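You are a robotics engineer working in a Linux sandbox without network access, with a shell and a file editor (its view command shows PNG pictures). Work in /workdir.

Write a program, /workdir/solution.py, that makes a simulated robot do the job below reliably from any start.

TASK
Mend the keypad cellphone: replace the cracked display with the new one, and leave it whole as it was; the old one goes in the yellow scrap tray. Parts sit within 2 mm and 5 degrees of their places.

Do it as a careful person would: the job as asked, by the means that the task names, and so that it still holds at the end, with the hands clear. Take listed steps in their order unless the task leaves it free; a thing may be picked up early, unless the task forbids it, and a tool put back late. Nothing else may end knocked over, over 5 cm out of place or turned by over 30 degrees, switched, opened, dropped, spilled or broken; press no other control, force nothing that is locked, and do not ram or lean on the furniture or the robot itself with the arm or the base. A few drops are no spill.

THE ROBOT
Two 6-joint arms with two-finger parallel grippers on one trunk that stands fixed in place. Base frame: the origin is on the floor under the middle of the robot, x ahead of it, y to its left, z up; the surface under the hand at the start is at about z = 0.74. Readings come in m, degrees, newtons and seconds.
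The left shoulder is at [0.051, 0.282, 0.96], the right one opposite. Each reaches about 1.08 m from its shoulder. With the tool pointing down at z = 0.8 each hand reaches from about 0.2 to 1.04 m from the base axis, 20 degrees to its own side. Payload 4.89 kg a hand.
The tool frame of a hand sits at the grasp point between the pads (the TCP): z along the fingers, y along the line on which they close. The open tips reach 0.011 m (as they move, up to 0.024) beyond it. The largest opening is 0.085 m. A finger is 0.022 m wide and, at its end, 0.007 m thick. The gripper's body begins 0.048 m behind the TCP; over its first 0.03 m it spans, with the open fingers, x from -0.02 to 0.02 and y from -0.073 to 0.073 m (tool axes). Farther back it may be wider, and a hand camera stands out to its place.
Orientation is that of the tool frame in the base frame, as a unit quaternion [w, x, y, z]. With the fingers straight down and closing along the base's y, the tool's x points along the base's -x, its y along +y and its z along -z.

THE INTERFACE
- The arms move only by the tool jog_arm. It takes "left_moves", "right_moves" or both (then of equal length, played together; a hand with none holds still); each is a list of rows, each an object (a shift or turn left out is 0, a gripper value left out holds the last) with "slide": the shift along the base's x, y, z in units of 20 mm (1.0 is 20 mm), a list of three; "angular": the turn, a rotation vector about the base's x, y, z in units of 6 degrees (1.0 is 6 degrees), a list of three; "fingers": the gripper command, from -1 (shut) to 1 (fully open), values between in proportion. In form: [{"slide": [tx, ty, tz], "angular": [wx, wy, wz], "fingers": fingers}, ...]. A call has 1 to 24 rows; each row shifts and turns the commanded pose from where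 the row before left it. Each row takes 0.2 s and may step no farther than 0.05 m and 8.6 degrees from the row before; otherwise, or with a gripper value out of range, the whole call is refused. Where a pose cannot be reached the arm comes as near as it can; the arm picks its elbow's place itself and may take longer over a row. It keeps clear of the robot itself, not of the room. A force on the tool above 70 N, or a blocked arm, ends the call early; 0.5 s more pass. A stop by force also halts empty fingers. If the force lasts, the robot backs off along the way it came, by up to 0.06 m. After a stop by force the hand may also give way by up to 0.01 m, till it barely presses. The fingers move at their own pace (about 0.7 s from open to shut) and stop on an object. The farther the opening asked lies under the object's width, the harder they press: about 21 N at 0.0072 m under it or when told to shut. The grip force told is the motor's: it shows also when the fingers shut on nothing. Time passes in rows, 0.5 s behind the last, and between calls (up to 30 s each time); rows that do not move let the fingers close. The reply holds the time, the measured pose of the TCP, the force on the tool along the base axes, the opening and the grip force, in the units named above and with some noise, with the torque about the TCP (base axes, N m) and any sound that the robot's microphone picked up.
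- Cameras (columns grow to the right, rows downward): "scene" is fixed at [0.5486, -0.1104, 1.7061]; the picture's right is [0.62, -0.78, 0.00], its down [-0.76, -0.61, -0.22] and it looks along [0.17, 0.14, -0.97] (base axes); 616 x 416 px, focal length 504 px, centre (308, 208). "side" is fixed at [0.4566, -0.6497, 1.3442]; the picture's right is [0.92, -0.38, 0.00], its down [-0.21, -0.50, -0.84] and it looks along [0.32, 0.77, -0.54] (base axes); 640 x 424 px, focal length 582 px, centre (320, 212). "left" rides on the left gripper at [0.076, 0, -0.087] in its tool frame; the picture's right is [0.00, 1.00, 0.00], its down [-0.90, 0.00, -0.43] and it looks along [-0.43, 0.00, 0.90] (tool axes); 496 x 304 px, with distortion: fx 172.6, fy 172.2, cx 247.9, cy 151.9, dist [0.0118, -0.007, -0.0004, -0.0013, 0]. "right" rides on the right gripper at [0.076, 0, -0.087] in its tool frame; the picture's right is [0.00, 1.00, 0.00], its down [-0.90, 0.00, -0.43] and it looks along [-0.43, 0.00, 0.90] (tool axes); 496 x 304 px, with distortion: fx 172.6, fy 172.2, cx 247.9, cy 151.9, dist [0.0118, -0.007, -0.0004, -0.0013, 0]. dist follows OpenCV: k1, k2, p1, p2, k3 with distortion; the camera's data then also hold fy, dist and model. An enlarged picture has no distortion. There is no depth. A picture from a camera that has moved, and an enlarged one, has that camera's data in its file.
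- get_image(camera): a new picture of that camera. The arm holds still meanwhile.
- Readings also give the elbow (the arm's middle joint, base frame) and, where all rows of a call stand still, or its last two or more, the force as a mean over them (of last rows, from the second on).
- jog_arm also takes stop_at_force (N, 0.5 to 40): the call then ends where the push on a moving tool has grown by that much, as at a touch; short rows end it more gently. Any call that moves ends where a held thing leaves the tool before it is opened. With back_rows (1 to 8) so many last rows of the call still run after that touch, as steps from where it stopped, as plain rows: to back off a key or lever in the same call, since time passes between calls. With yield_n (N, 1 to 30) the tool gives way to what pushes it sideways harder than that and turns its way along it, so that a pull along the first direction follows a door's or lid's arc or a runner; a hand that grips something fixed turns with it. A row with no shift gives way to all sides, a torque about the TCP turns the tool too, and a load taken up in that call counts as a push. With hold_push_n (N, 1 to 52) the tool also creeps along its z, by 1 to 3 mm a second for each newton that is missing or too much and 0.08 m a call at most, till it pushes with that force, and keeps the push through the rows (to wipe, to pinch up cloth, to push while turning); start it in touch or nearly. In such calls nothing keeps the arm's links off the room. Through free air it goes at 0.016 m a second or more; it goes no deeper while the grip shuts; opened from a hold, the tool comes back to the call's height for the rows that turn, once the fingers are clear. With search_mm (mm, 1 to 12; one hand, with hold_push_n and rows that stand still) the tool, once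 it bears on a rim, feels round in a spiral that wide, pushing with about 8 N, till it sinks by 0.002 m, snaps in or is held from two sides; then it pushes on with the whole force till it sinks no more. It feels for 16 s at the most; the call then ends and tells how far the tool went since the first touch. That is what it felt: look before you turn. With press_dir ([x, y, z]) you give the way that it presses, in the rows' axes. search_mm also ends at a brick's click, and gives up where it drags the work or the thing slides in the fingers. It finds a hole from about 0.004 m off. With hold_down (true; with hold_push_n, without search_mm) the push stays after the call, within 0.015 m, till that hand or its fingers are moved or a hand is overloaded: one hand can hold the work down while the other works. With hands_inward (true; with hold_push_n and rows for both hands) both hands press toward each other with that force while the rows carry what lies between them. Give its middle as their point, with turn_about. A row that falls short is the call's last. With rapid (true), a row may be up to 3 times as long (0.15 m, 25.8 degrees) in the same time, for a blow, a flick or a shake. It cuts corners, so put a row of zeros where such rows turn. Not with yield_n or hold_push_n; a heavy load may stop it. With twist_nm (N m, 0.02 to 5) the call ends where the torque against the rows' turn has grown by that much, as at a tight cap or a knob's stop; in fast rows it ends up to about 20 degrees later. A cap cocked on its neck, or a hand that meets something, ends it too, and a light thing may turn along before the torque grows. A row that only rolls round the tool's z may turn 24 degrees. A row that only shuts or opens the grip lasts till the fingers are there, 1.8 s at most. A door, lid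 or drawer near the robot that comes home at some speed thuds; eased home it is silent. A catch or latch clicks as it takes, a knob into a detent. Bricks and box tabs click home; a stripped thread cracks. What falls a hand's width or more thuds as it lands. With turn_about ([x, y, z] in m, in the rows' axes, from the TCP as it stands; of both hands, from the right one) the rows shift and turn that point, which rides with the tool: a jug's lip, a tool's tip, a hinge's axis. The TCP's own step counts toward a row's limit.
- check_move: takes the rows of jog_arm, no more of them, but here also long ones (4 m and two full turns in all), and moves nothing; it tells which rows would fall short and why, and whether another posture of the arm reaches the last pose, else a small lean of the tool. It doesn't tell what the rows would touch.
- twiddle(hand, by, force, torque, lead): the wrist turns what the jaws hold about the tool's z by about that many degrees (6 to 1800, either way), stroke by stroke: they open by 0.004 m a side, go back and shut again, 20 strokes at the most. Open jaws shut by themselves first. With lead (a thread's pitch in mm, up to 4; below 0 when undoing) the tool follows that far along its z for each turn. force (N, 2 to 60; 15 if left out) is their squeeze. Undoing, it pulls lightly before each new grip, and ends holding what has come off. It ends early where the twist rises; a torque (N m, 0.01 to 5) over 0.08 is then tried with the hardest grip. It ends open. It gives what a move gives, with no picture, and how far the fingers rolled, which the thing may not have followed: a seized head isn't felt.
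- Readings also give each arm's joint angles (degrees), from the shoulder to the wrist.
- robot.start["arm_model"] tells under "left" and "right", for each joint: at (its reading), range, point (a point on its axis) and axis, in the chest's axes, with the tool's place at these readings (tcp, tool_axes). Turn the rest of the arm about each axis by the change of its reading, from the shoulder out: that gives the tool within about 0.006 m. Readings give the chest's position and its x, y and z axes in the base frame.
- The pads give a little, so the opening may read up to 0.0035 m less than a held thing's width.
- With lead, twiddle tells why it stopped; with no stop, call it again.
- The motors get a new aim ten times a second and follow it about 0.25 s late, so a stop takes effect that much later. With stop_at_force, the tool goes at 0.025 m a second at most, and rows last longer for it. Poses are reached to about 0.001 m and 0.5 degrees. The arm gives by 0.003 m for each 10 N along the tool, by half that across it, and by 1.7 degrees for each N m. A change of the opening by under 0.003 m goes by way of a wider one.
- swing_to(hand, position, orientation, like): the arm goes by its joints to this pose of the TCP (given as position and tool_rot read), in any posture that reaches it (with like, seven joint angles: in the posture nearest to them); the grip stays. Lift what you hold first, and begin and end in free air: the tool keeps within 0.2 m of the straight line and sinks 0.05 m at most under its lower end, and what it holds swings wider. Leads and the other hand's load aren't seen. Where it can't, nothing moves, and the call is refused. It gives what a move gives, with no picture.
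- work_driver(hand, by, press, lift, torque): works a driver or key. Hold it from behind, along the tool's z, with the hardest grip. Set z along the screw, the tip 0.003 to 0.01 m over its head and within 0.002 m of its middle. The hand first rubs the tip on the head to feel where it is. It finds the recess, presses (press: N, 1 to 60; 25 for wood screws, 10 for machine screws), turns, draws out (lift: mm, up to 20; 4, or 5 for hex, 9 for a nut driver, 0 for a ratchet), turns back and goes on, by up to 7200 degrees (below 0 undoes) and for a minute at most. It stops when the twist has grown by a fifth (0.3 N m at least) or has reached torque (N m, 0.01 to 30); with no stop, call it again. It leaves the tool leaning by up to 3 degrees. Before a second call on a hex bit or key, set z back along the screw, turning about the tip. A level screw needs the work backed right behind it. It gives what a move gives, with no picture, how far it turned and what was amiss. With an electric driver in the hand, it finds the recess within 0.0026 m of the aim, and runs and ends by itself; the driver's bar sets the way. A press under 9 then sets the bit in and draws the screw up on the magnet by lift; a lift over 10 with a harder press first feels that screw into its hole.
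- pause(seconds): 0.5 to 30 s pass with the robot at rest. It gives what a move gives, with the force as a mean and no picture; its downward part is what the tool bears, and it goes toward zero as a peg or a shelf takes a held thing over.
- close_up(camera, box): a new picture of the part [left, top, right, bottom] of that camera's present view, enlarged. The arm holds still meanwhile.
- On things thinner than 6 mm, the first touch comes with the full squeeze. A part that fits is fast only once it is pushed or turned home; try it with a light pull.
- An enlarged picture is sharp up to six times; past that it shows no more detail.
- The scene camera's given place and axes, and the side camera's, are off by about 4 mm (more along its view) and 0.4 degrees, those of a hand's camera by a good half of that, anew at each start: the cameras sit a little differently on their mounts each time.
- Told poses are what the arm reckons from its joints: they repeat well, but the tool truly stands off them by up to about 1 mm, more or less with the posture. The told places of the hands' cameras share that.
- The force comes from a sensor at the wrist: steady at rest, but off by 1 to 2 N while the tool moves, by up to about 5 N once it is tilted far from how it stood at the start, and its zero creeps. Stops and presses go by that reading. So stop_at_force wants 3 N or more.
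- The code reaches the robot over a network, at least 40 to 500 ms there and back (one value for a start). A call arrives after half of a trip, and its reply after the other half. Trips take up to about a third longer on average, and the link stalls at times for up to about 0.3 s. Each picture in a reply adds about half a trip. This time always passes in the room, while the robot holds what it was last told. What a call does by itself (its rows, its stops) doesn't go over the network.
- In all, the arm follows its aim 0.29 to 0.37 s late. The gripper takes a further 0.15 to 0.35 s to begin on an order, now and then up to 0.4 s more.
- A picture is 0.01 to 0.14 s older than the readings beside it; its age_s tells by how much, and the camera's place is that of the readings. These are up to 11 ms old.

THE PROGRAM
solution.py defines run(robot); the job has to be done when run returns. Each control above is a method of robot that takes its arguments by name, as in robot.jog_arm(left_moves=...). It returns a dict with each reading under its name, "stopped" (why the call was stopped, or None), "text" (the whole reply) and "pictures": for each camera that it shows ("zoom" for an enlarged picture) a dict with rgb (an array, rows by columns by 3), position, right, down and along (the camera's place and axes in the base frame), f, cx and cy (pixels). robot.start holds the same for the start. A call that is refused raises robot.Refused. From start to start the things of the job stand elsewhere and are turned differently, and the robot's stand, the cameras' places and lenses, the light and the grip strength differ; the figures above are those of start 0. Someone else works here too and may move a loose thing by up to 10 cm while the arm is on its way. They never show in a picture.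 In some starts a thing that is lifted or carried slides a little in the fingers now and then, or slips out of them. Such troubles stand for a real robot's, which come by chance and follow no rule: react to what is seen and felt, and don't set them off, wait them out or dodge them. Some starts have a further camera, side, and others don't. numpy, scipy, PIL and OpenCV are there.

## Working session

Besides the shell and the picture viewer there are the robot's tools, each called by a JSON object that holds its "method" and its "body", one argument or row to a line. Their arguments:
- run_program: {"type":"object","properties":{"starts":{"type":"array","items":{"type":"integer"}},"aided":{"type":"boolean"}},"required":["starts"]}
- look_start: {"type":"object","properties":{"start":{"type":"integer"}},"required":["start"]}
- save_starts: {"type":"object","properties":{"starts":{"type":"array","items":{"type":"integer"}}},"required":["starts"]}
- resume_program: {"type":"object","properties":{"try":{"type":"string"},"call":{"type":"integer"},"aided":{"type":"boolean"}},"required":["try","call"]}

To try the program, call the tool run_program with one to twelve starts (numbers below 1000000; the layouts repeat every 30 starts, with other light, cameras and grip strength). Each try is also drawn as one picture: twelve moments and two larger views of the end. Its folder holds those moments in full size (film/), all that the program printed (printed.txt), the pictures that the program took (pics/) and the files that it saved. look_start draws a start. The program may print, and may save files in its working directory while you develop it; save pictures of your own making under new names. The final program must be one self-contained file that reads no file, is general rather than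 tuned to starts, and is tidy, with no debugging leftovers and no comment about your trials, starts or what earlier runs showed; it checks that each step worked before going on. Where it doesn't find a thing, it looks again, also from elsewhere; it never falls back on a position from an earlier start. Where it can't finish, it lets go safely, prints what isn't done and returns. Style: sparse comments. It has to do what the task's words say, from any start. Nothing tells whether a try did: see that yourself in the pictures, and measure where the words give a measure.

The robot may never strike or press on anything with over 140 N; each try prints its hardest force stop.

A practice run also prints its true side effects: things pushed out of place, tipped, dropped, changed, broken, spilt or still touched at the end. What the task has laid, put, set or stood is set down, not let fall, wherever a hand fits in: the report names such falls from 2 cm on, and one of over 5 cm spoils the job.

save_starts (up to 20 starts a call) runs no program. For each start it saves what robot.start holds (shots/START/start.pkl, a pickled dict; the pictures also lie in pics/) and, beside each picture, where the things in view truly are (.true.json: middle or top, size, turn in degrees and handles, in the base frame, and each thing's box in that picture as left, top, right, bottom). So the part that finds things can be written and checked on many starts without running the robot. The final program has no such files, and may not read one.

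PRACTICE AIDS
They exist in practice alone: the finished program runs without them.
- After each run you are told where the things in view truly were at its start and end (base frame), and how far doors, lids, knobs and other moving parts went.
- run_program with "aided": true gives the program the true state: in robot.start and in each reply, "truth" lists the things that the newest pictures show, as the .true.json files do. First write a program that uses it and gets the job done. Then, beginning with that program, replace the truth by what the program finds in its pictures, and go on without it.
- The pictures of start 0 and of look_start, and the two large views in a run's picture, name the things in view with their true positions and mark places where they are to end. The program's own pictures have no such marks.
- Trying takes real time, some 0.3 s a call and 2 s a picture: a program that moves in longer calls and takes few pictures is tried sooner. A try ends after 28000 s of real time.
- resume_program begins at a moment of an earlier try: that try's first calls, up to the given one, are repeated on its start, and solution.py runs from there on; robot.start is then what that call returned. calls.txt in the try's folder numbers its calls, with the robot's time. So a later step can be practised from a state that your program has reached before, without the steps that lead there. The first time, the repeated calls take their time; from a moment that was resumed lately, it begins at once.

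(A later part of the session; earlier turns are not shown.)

{"method": "run_program", "body": {
  "starts": [112,113,114,115,116,117,118,119,120,121,122,123]
}}

```text
start 112: the program ran to its end; ended at 293 s after 221 calls; force stops 0; side effects: none; picture: runs/031_start112/film.png
truly, at the start (base frame, m): keypad middle [0.727, 0.075, 0.778], turned -90.0 degrees; new display middle [0.72, 0.195, 0.756], turned -90.0 degrees; display bracket middle [0.781, 0.075, 0.777], turned -90.0 degrees; phone fascia middle [0.755, 0.075, 0.777], turned -90.0 degrees; cracked display middle [0.781, 0.075, 0.776], turned -90.0 degrees; scrap top [0.755, -0.128, 0.75], turned -90.0 degrees; yellow screen cloth middle [0.734, 0.521, 0.76], its own corners [[0.772, 0.514, 0.741], [0.722, 0.603, 0.741], [0.692, 0.46, 0.745], [0.742, 0.403, 0.742]], 22% lying open; clamped keypad phone middle [0.763, 0.075, 0.761], turned -90.0 degrees; grey repair mat middle [0.765, 0.075, 0.747], turned -90.0 degrees; pink polishing cloth middle [0.74, -0.344, 0.758], its own corners [[0.743, -0.425, 0.741], [0.679, -0.331, 0.741], [0.708, -0.233, 0.752], [0.785, -0.397, 0.741]], 38% lying open; yellow scrap tray middle [0.755, -0.128, 0.757], turned -90.0 degrees; display change leaflet middle [1.051, 0.155, 0.873], turned -91.0 degrees; orange dusting cloth middle [0.979, 0.514, 0.757], its own corners [[0.951, 0.441, 0.752], [0.906, 0.505, 0.741], [0.943, 0.639, 0.744], [1.098, 0.528, 0.741]], 37% lying open
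truly, at the end (base frame, m): keypad middle [0.726, 0.075, 0.778], turned -90.0 degrees; new display middle [0.781, 0.075, 0.776], turned -90.0 degrees; display bracket middle [0.781, 0.075, 0.777], turned -90.0 degrees; phone fascia middle [0.755, 0.075, 0.777], turned -90.0 degrees; cracked display middle [0.757, -0.128, 0.752], turned -90.0 degrees; scrap top [0.755, -0.128, 0.75], turned -90.0 degrees
The phone is mended.

start 113: the program ran to its end; ended at 314 s after 241 calls; force stops 0; side effects: none; picture: runs/031_start113/film.png
truly, at the start (base frame, m): keypad middle [0.577, 0.125, 0.778], turned -90.0 degrees; new display middle [0.57, 0.245, 0.756], turned -90.0 degrees; display bracket middle [0.631, 0.125, 0.777], turned -90.0 degrees; phone fascia middle [0.605, 0.125, 0.777], turned -90.0 degrees; cracked display middle [0.631, 0.125, 0.776], turned -90.0 degrees; scrap top [0.605, -0.078, 0.75], turned -90.0 degrees; yellow scrap tray middle [0.605, -0.078, 0.757], turned -90.0 degrees; yellow screen cloth middle [0.584, 0.571, 0.76], its own corners [[0.622, 0.564, 0.741], [0.572, 0.653, 0.741], [0.542, 0.51, 0.745], [0.592, 0.453, 0.742]], 22% lying open; pink polishing cloth middle [0.59, -0.294, 0.758], its own corners [[0.593, -0.375, 0.741], [0.529, -0.281, 0.741], [0.558, -0.183, 0.752], [0.635, -0.347, 0.741]], 38% lying open; clamped keypad phone middle [0.613, 0.125, 0.761], turned -90.0 degrees; grey repair mat middle [0.615, 0.125, 0.747], turned -90.0 degrees; purple lens cloth middle [0.793, -0.36, 0.754], its own corners [[0.819, -0.326, 0.741], [0.78, -0.246, 0.741], [0.655, -0.35, 0.757], [0.773, -0.411, 0.741]], 44% lying open
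truly, at the end (base frame, m): keypad middle [0.577, 0.125, 0.778], turned -90.0 degrees; new display middle [0.631, 0.125, 0.776], turned -90.0 degrees; display bracket middle [0.631, 0.125, 0.777], turned -90.0 degrees; phone fascia middle [0.605, 0.125, 0.777], turned -90.0 degrees; cracked display middle [0.607, -0.078, 0.752], turned -90.0 degrees; scrap top [0.605, -0.078, 0.75], turned -90.0 degrees; pink polishing cloth middle [0.59, -0.294, 0.758], its own corners [[0.593, -0.375, 0.741], [0.529, -0.281, 0.741], [0.558, -0.183, 0.752], [0.635, -0.347, 0.741]], 38% lying open; clamped keypad phone middle [0.613, 0.125, 0.761], turned -90.0 degrees; grey repair mat middle [0.615, 0.125, 0.747], turned -90.0 degrees; yellow scrap tray middle [0.605, -0.078, 0.757], turned -90.0 degrees; yellow screen cloth middle [0.584, 0.571, 0.76], its own corners [[0.622, 0.564, 0.741], [0.572, 0.653, 0.741], [0.542, 0.51, 0.745], [0.592, 0.453, 0.742]], 22% lying open
The phone is mended.

start 114: the program ran to its end; ended at 290 s after 224 calls; force stops 0; side effects: none; picture: runs/031_start114/film.png
truly, at the start (base frame, m): keypad middle [0.626, 0.025, 0.778], turned -90.0 degrees; new display middle [0.62, 0.145, 0.756], turned -90.0 degrees; display bracket middle [0.681, 0.025, 0.777], turned -90.0 degrees; phone fascia middle [0.655, 0.025, 0.777], turned -90.0 degrees; cracked display middle [0.681, 0.025, 0.776], turned -90.0 degrees; scrap top [0.655, -0.178, 0.75], turned -90.0 degrees; yellow screen cloth middle [0.634, 0.471, 0.76], its own corners [[0.671, 0.464, 0.741], [0.622, 0.553, 0.741], [0.591, 0.41, 0.745], [0.642, 0.353, 0.742]], 22% lying open; pink polishing cloth middle [0.64, -0.394, 0.758], its own corners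 [[0.643, -0.474, 0.741], [0.58, -0.38, 0.741], [0.609, -0.283, 0.752], [0.685, -0.447, 0.741]], 38% lying open; yellow scrap tray middle [0.655, -0.178, 0.757], turned -90.0 degrees; purple lens cloth middle [0.843, -0.46, 0.754], its own corners [[0.869, -0.426, 0.741], [0.83, -0.346, 0.741], [0.705, -0.449, 0.757], [0.823, -0.511, 0.741]], 44% lying open; clamped keypad phone middle [0.662, 0.025, 0.761], turned -90.0 degrees; grey repair mat middle [0.665, 0.025, 0.747], turned -90.0 degrees; orange dusting cloth middle [0.879, 0.465, 0.757], its own corners [[0.851, 0.392, 0.752], [0.806, 0.456, 0.741], [0.843, 0.589, 0.744], [0.998, 0.479, 0.741]], 37% lying open; display change leaflet middle [0.931, 0.137, 0.873], turned -90.0 degrees
truly, at the end (base frame, m): keypad middle [0.626, 0.025, 0.778], turned -90.0 degrees; new display middle [0.681, 0.025, 0.776], turned -90.0 degrees; display bracket middle [0.681, 0.025, 0.777], turned -90.0 degrees; phone fascia middle [0.655, 0.025, 0.777], turned -90.0 degrees; cracked display middle [0.657, -0.178, 0.752], turned -90.0 degrees; scrap top [0.655, -0.178, 0.75], turned -90.0 degrees; pink polishing cloth middle [0.64, -0.394, 0.758], its own corners [[0.643, -0.474, 0.741], [0.58, -0.38, 0.741], [0.609, -0.283, 0.752], [0.685, -0.447, 0.741]], 38% lying open; yellow screen cloth middle [0.634, 0.471, 0.76], its own corners [[0.671, 0.464, 0.741], [0.622, 0.553, 0.741], [0.591, 0.41, 0.745], [0.642, 0.353, 0.742]], 22% lying open; yellow scrap tray middle [0.655, -0.178, 0.757], turned -90.0 degrees
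The phone is mended.

start 115: the program ran to its end; ended at 285 s after 222 calls; force stops 0; side effects: none; picture: runs/031_start115/film.png
truly, at the start (base frame, m): keypad middle [0.727, 0.075, 0.778], turned -90.0 degrees; new display middle [0.72, 0.195, 0.756], turned -90.0 degrees; display bracket middle [0.781, 0.075, 0.777], turned -90.0 degrees; phone fascia middle [0.755, 0.075, 0.777], turned -90.0 degrees; cracked display middle [0.781, 0.075, 0.776], turned -90.0 degrees; scrap top [0.755, -0.128, 0.75], turned -90.0 degrees; clamped keypad phone middle [0.763, 0.075, 0.761], turned -90.0 degrees; grey repair mat middle [0.765, 0.075, 0.747], turned -90.0 degrees; yellow screen cloth middle [0.734, 0.521, 0.76], its own corners [[0.772, 0.514, 0.741], [0.722, 0.603, 0.741], [0.692, 0.46, 0.745], [0.742, 0.403, 0.742]], 22% lying open; yellow scrap tray middle [0.755, -0.128, 0.757], turned -90.0 degrees; pink polishing cloth middle [0.74, -0.344, 0.758], its own corners [[0.743, -0.425, 0.741], [0.679, -0.331, 0.741], [0.708, -0.233, 0.752], [0.785, -0.397, 0.741]], 38% lying open
truly, at the end (base frame, m): keypad middle [0.726, 0.075, 0.778], turned -90.0 degrees; new display middle [0.781, 0.075, 0.776], turned -90.0 degrees; display bracket middle [0.781, 0.075, 0.777], turned -90.0 degrees; phone fascia middle [0.755, 0.075, 0.777], turned -90.0 degrees; cracked display middle [0.757, -0.128, 0.752], turned -90.0 degrees; scrap top [0.755, -0.128, 0.75], turned -90.0 degrees
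The phone is mended.

start 116: the program ran to its end; ended at 380 s after 232 calls; force stops 0; side effects: none; picture: runs/031_start116/film.png
truly, at the start (base frame, m): keypad middle [0.627, 0.075, 0.778], turned -90.0 degrees; new display middle [0.62, 0.195, 0.756], turned -90.0 degrees; display bracket middle [0.681, 0.075, 0.777], turned -90.0 degrees; phone fascia middle [0.655, 0.075, 0.777], turned -90.0 degrees; cracked display middle [0.681, 0.075, 0.776], turned -90.0 degrees; scrap top [0.655, -0.128, 0.75], turned -90.0 degrees; yellow scrap tray middle [0.655, -0.128, 0.757], turned -90.0 degrees; pink polishing cloth middle [0.64, -0.344, 0.758], its own corners [[0.643, -0.425, 0.741], [0.579, -0.331, 0.741], [0.608, -0.233, 0.752], [0.685, -0.397, 0.741]], 38% lying open; yellow screen cloth middle [0.634, 0.521, 0.76], its own corners [[0.672, 0.514, 0.741], [0.622, 0.603, 0.741], [0.592, 0.46, 0.745], [0.642, 0.403, 0.742]], 22% lying open; clamped keypad phone middle [0.663, 0.075, 0.761], turned -90.0 degrees; grey repair mat middle [0.665, 0.075, 0.747], turned -90.0 degrees; purple lens cloth middle [0.843, -0.41, 0.754], its own corners [[0.869, -0.376, 0.741], [0.83, -0.296, 0.741], [0.705, -0.4, 0.757], [0.823, -0.461, 0.741]], 44% lying open
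truly, at the end (base frame, m): keypad middle [0.626, 0.075, 0.778], turned -90.0 degrees; new display middle [0.681, 0.075, 0.776], turned -90.0 degrees; display bracket middle [0.681, 0.075, 0.777], turned -90.0 degrees; phone fascia middle [0.655, 0.075, 0.777], turned -90.0 degrees; cracked display middle [0.657, -0.129, 0.752], turned -90.0 degrees; scrap top [0.655, -0.128, 0.75], turned -90.0 degrees; pink polishing cloth middle [0.64, -0.344, 0.758], its own corners [[0.643, -0.425, 0.741], [0.579, -0.331, 0.741], [0.608, -0.233, 0.752], [0.685, -0.397, 0.741]], 38% lying open; yellow scrap tray middle [0.655, -0.128, 0.757], turned -90.0 degrees; yellow screen cloth middle [0.634, 0.521, 0.76], its own corners [[0.672, 0.514, 0.741], [0.622, 0.603, 0.741], [0.592, 0.46, 0.745], [0.642, 0.403, 0.742]], 22% lying open
The phone is mended.

start 117: the program ran to its end; ended at 312 s after 229 calls; force stops 0; side effects: none; picture: runs/031_start117/film.png
truly, at the start (base frame, m): keypad middle [0.577, -0.025, 0.778], turned -90.0 degrees; new display middle [0.57, 0.095, 0.756], turned -90.0 degrees; display bracket middle [0.631, -0.025, 0.777], turned -90.0 degrees; phone fascia middle [0.605, -0.025, 0.777], turned -90.0 degrees; cracked display middle [0.631, -0.025, 0.776], turned -90.0 degrees; scrap top [0.605, -0.228, 0.75], turned -90.0 degrees; yellow scrap tray middle [0.605, -0.228, 0.757], turned -90.0 degrees; yellow screen cloth middle [0.584, 0.421, 0.76], its own corners [[0.622, 0.414, 0.741], [0.572, 0.503, 0.741], [0.542, 0.36, 0.745], [0.592, 0.303, 0.742]], 22% lying open; clamped keypad phone middle [0.613, -0.025, 0.761], turned -90.0 degrees; pink polishing cloth middle [0.59, -0.444, 0.758], its own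 corners [[0.593, -0.525, 0.741], [0.529, -0.431, 0.741], [0.558, -0.333, 0.752], [0.635, -0.497, 0.741]], 38% lying open; grey repair mat middle [0.615, -0.025, 0.747], turned -90.0 degrees; orange dusting cloth middle [0.829, 0.414, 0.757], its own corners [[0.801, 0.341, 0.752], [0.756, 0.405, 0.741], [0.793, 0.539, 0.744], [0.948, 0.428, 0.741]], 37% lying open
truly, at the end (base frame, m): keypad middle [0.576, -0.025, 0.778], turned -90.0 degrees; new display middle [0.631, -0.025, 0.776], turned -90.0 degrees; display bracket middle [0.631, -0.025, 0.777], turned -90.0 degrees; phone fascia middle [0.605, -0.025, 0.777], turned -90.0 degrees; cracked display middle [0.607, -0.228, 0.752], turned -90.0 degrees; scrap top [0.605, -0.228, 0.75], turned -90.0 degrees; yellow screen cloth middle [0.584, 0.421, 0.76], its own corners [[0.622, 0.414, 0.741], [0.572, 0.503, 0.741], [0.542, 0.36, 0.745], [0.592, 0.303, 0.742]], 22% lying open; yellow scrap tray middle [0.605, -0.228, 0.757], turned -90.0 degrees; pink polishing cloth middle [0.59, -0.444, 0.758], its own corners [[0.593, -0.525, 0.741], [0.529, -0.431, 0.741], [0.558, -0.333, 0.752], [0.635, -0.497, 0.741]], 38% lying open
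The phone is mended.

start 118: the program ran to its end; ended at 474 s after 271 calls; force stops 0; side effects: none; picture: runs/031_start118/film.png
truly, at the start (base frame, m): keypad middle [0.577, 0.075, 0.778], turned -90.0 degrees; new display middle [0.57, 0.195, 0.756], turned -90.0 degrees; display bracket middle [0.631, 0.075, 0.777], turned -90.0 degrees; phone fascia middle [0.605, 0.075, 0.777], turned -90.0 degrees; cracked display middle [0.631, 0.075, 0.776], turned -90.0 degrees; scrap top [0.605, -0.128, 0.75], turned -90.0 degrees; yellow scrap tray middle [0.605, -0.128, 0.757], turned -90.0 degrees; pink polishing cloth middle [0.59, -0.344, 0.758], its own corners [[0.593, -0.425, 0.741], [0.529, -0.331, 0.741], [0.558, -0.233, 0.752], [0.635, -0.397, 0.741]], 38% lying open; orange dusting cloth middle [0.829, 0.514, 0.757], its own corners [[0.801, 0.441, 0.752], [0.756, 0.505, 0.741], [0.793, 0.639, 0.744], [0.948, 0.528, 0.741]], 37% lying open; yellow screen cloth middle [0.584, 0.521, 0.76], its own corners [[0.622, 0.514, 0.741], [0.572, 0.603, 0.741], [0.542, 0.46, 0.745], [0.592, 0.403, 0.742]], 22% lying open; display change leaflet middle [0.887, 0.09, 0.873], turned -86.0 degrees; clamped keypad phone middle [0.613, 0.075, 0.761], turned -90.0 degrees; grey repair mat middle [0.615, 0.075, 0.747], turned -90.0 degrees; purple lens cloth middle [0.793, -0.41, 0.754], its own corners [[0.819, -0.376, 0.741], [0.78, -0.296, 0.741], [0.655, -0.4, 0.757], [0.773, -0.461, 0.741]], 44% lying open
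truly, at the end (base frame, m): keypad middle [0.576, 0.075, 0.778], turned -90.0 degrees; new display middle [0.631, 0.075, 0.776], turned -90.0 degrees; display bracket middle [0.631, 0.075, 0.777], turned -90.0 degrees; phone fascia middle [0.605, 0.075, 0.777], turned -90.0 degrees; cracked display middle [0.607, -0.128, 0.752], turned -90.0 degrees; scrap top [0.605, -0.128, 0.75], turned -90.0 degrees; pink polishing cloth middle [0.59, -0.344, 0.758], its own corners [[0.593, -0.425, 0.741], [0.529, -0.331, 0.741], [0.558, -0.233, 0.752], [0.635, -0.397, 0.741]], 38% lying open; yellow scrap tray middle [0.605, -0.128, 0.757], turned -90.0 degrees; yellow screen cloth middle [0.584, 0.521, 0.76], its own corners [[0.622, 0.514, 0.741], [0.572, 0.603, 0.741], [0.542, 0.46, 0.745], [0.592, 0.403, 0.742]], 22% lying open; clamped keypad phone middle [0.612, 0.075, 0.761], turned -90.0 degrees; grey repair mat middle [0.615, 0.075, 0.747], turned -90.0 degrees
Trouble: the bracket is not in the fingers.
The phone is mended.

start 119: the program ran to its end; ended at 277 s after 222 calls; force stops 0; side effects: none; picture: runs/031_start119/film.png
truly, at the start (base frame, m): keypad middle [0.676, 0.025, 0.778], turned -90.0 degrees; new display middle [0.67, 0.145, 0.756], turned -90.0 degrees; display bracket middle [0.731, 0.025, 0.777], turned -90.0 degrees; phone fascia middle [0.705, 0.025, 0.777], turned -90.0 degrees; cracked display middle [0.731, 0.025, 0.776], turned -90.0 degrees; scrap top [0.705, -0.178, 0.75], turned -90.0 degrees; pink polishing cloth middle [0.69, -0.394, 0.758], its own corners [[0.693, -0.474, 0.741], [0.63, -0.38, 0.741], [0.659, -0.283, 0.752], [0.735, -0.447, 0.741]], 38% lying open; yellow scrap tray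 middle [0.705, -0.178, 0.757], turned -90.0 degrees; yellow screen cloth middle [0.684, 0.471, 0.76], its own corners [[0.721, 0.464, 0.741], [0.672, 0.553, 0.741], [0.641, 0.41, 0.745], [0.692, 0.353, 0.742]], 22% lying open; clamped keypad phone middle [0.712, 0.025, 0.761], turned -90.0 degrees; grey repair mat middle [0.715, 0.025, 0.747], turned -90.0 degrees; purple lens cloth middle [0.893, -0.46, 0.754], its own corners [[0.919, -0.426, 0.741], [0.88, -0.346, 0.741], [0.755, -0.449, 0.757], [0.873, -0.511, 0.741]], 44% lying open
truly, at the end (base frame, m): keypad middle [0.676, 0.025, 0.778], turned -90.0 degrees; new display middle [0.731, 0.025, 0.776], turned -90.0 degrees; display bracket middle [0.731, 0.025, 0.777], turned -90.0 degrees; phone fascia middle [0.705, 0.025, 0.777], turned -90.0 degrees; cracked display middle [0.708, -0.178, 0.752], turned -90.0 degrees; scrap top [0.705, -0.178, 0.75], turned -90.0 degrees; pink polishing cloth middle [0.69, -0.394, 0.758], its own corners [[0.693, -0.474, 0.741], [0.63, -0.38, 0.741], [0.659, -0.283, 0.752], [0.735, -0.447, 0.741]], 38% lying open
The phone is mended.

start 120: the program ran to its end; ended at 290 s after 231 calls; force stops 0; side effects: none; picture: runs/031_start120/film.png
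truly, at the start (base frame, m): keypad middle [0.726, 0.025, 0.778], turned -90.0 degrees; new display middle [0.72, 0.145, 0.756], turned -90.0 degrees; display bracket middle [0.781, 0.025, 0.777], turned -90.0 degrees; phone fascia middle [0.755, 0.025, 0.777], turned -90.0 degrees; cracked display middle [0.781, 0.025, 0.776], turned -90.0 degrees; scrap top [0.755, -0.178, 0.75], turned -90.0 degrees; yellow screen cloth middle [0.734, 0.471, 0.76], its own corners [[0.771, 0.464, 0.741], [0.722, 0.553, 0.741], [0.691, 0.411, 0.745], [0.742, 0.353, 0.742]], 22% lying open; clamped keypad phone middle [0.762, 0.025, 0.761], turned -90.0 degrees; grey repair mat middle [0.765, 0.025, 0.747], turned -90.0 degrees; pink polishing cloth middle [0.74, -0.394, 0.758], its own corners [[0.743, -0.474, 0.741], [0.68, -0.38, 0.741], [0.709, -0.283, 0.752], [0.785, -0.447, 0.741]], 38% lying open; yellow scrap tray middle [0.755, -0.178, 0.757], turned -90.0 degrees; orange dusting cloth middle [0.979, 0.465, 0.757], its own corners [[0.951, 0.392, 0.752], [0.906, 0.456, 0.741], [0.943, 0.589, 0.744], [1.098, 0.479, 0.741]], 37% lying open
truly, at the end (base frame, m): keypad middle [0.726, 0.025, 0.778], turned -90.0 degrees; new display middle [0.781, 0.025, 0.776], turned -90.0 degrees; display bracket middle [0.781, 0.025, 0.777], turned -90.0 degrees; phone fascia middle [0.755, 0.025, 0.777], turned -90.0 degrees; cracked display middle [0.758, -0.178, 0.752], turned -90.0 degrees; scrap top [0.755, -0.178, 0.75], turned -90.0 degrees
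The phone is mended.

start 121: the program ran to its end; ended at 334 s after 245 calls; force stops 0; side effects: none; picture: runs/031_start121/film.png
truly, at the start (base frame, m): keypad middle [0.727, 0.025, 0.778], turned -90.0 degrees; new display middle [0.72, 0.145, 0.756], turned -90.0 degrees; display bracket middle [0.781, 0.025, 0.777], turned -90.0 degrees; phone fascia middle [0.755, 0.025, 0.777], turned -90.0 degrees; cracked display middle [0.781, 0.025, 0.776], turned -90.0 degrees; scrap top [0.755, -0.178, 0.75], turned -90.0 degrees; yellow screen cloth middle [0.734, 0.471, 0.76], its own corners [[0.772, 0.464, 0.741], [0.722, 0.553, 0.741], [0.692, 0.41, 0.745], [0.742, 0.353, 0.742]], 22% lying open; yellow scrap tray middle [0.755, -0.178, 0.757], turned -90.0 degrees; orange dusting cloth middle [0.979, 0.464, 0.757], its own corners [[0.951, 0.391, 0.752], [0.906, 0.455, 0.741], [0.943, 0.589, 0.744], [1.098, 0.478, 0.741]], 37% lying open; clamped keypad phone middle [0.763, 0.025, 0.761], turned -90.0 degrees; grey repair mat middle [0.765, 0.025, 0.747], turned -90.0 degrees; pink polishing cloth middle [0.74, -0.394, 0.758], its own corners [[0.743, -0.475, 0.741], [0.679, -0.381, 0.741], [0.708, -0.283, 0.752], [0.785, -0.447, 0.741]], 38% lying open
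truly, at the end (base frame, m): keypad middle [0.726, 0.025, 0.778], turned -90.0 degrees; new display middle [0.781, 0.025, 0.776], turned -90.0 degrees; display bracket middle [0.781, 0.025, 0.777], turned -90.0 degrees; phone fascia middle [0.755, 0.025, 0.777], turned -90.0 degrees; cracked display middle [0.757, -0.178, 0.752], turned -90.0 degrees; scrap top [0.755, -0.178, 0.75], turned -90.0 degrees
Trouble: the cracked display is not in the fingers.
The phone is mended.

start 122: the program ran to its end; ended at 364 s after 227 calls; force stops 0; side effects: none; picture: runs/031_start122/film.png
truly, at the start (base frame, m): keypad middle [0.727, 0.075, 0.778], turned -90.0 degrees; new display middle [0.72, 0.195, 0.756], turned -90.0 degrees; display bracket middle [0.781, 0.075, 0.777], turned -90.0 degrees; phone fascia middle [0.755, 0.075, 0.777], turned -90.0 degrees; cracked display middle [0.781, 0.075, 0.776], turned -90.0 degrees; scrap top [0.755, -0.128, 0.75], turned -90.0 degrees; pink polishing cloth middle [0.74, -0.344, 0.758], its own corners [[0.743, -0.425, 0.741], [0.679, -0.331, 0.741], [0.708, -0.233, 0.752], [0.785, -0.397, 0.741]], 38% lying open; yellow scrap tray middle [0.755, -0.128, 0.757], turned -90.0 degrees; clamped keypad phone middle [0.763, 0.075, 0.761], turned -90.0 degrees; grey repair mat middle [0.765, 0.075, 0.747], turned -90.0 degrees; yellow screen cloth middle [0.734, 0.521, 0.76], its own corners [[0.772, 0.514, 0.741], [0.722, 0.603, 0.741], [0.692, 0.46, 0.745], [0.742, 0.403, 0.742]], 22% lying open
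truly, at the end (base frame, m): keypad middle [0.726, 0.075, 0.778], turned -90.0 degrees; new display middle [0.781, 0.075, 0.776], turned -90.0 degrees; display bracket middle [0.781, 0.075, 0.777], turned -90.0 degrees; phone fascia middle [0.755, 0.075, 0.777], turned -90.0 degrees; cracked display middle [0.757, -0.129, 0.752], turned -90.0 degrees; scrap top [0.755, -0.128, 0.75], turned -90.0 degrees
The phone is mended.

start 123: the program ran to its end; ended at 345 s after 223 calls; force stops 0; side effects: none; picture: runs/031_start123/film.png
truly, at the start (base frame, m): keypad middle [0.727, -0.025, 0.778], turned -90.0 degrees; new display middle [0.72, 0.095, 0.756], turned -90.0 degrees; display bracket middle [0.781, -0.025, 0.777], turned -90.0 degrees; phone fascia middle [0.755, -0.025, 0.777], turned -90.0 degrees; cracked display middle [0.781, -0.025, 0.776], turned -90.0 degrees; scrap top [0.755, -0.228, 0.75], turned -90.0 degrees; yellow scrap tray middle [0.755, -0.228, 0.757], turned -90.0 degrees; pink polishing cloth middle [0.74, -0.444, 0.758], its own corners [[0.743, -0.524, 0.741], [0.68, -0.43, 0.741], [0.709, -0.333, 0.752], [0.785, -0.497, 0.741]], 38% lying open; yellow screen cloth middle [0.734, 0.421, 0.76], its own corners [[0.772, 0.414, 0.741], [0.722, 0.503, 0.741], [0.691, 0.361, 0.745], [0.742, 0.303, 0.742]], 22% lying open; clamped keypad phone middle [0.763, -0.025, 0.761], turned -90.0 degrees; grey repair mat middle [0.765, -0.025, 0.747], turned -90.0 degrees; purple lens cloth middle [0.943, -0.51, 0.754], its own corners [[0.969, -0.476, 0.741], [0.93, -0.396, 0.741], [0.805, -0.499, 0.757], [0.923, -0.561, 0.741]], 44% lying open
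truly, at the end (base frame, m): keypad middle [0.726, -0.025, 0.778], turned -90.0 degrees; new display middle [0.781, -0.025, 0.776], turned -90.0 degrees; display bracket middle [0.781, -0.024, 0.777], turned -90.0 degrees; phone fascia middle [0.755, -0.025, 0.777], turned -90.0 degrees; cracked display middle [0.758, -0.228, 0.752], turned -90.0 degrees; scrap top [0.755, -0.228, 0.75], turned -90.0 degrees
The phone is mended.
```

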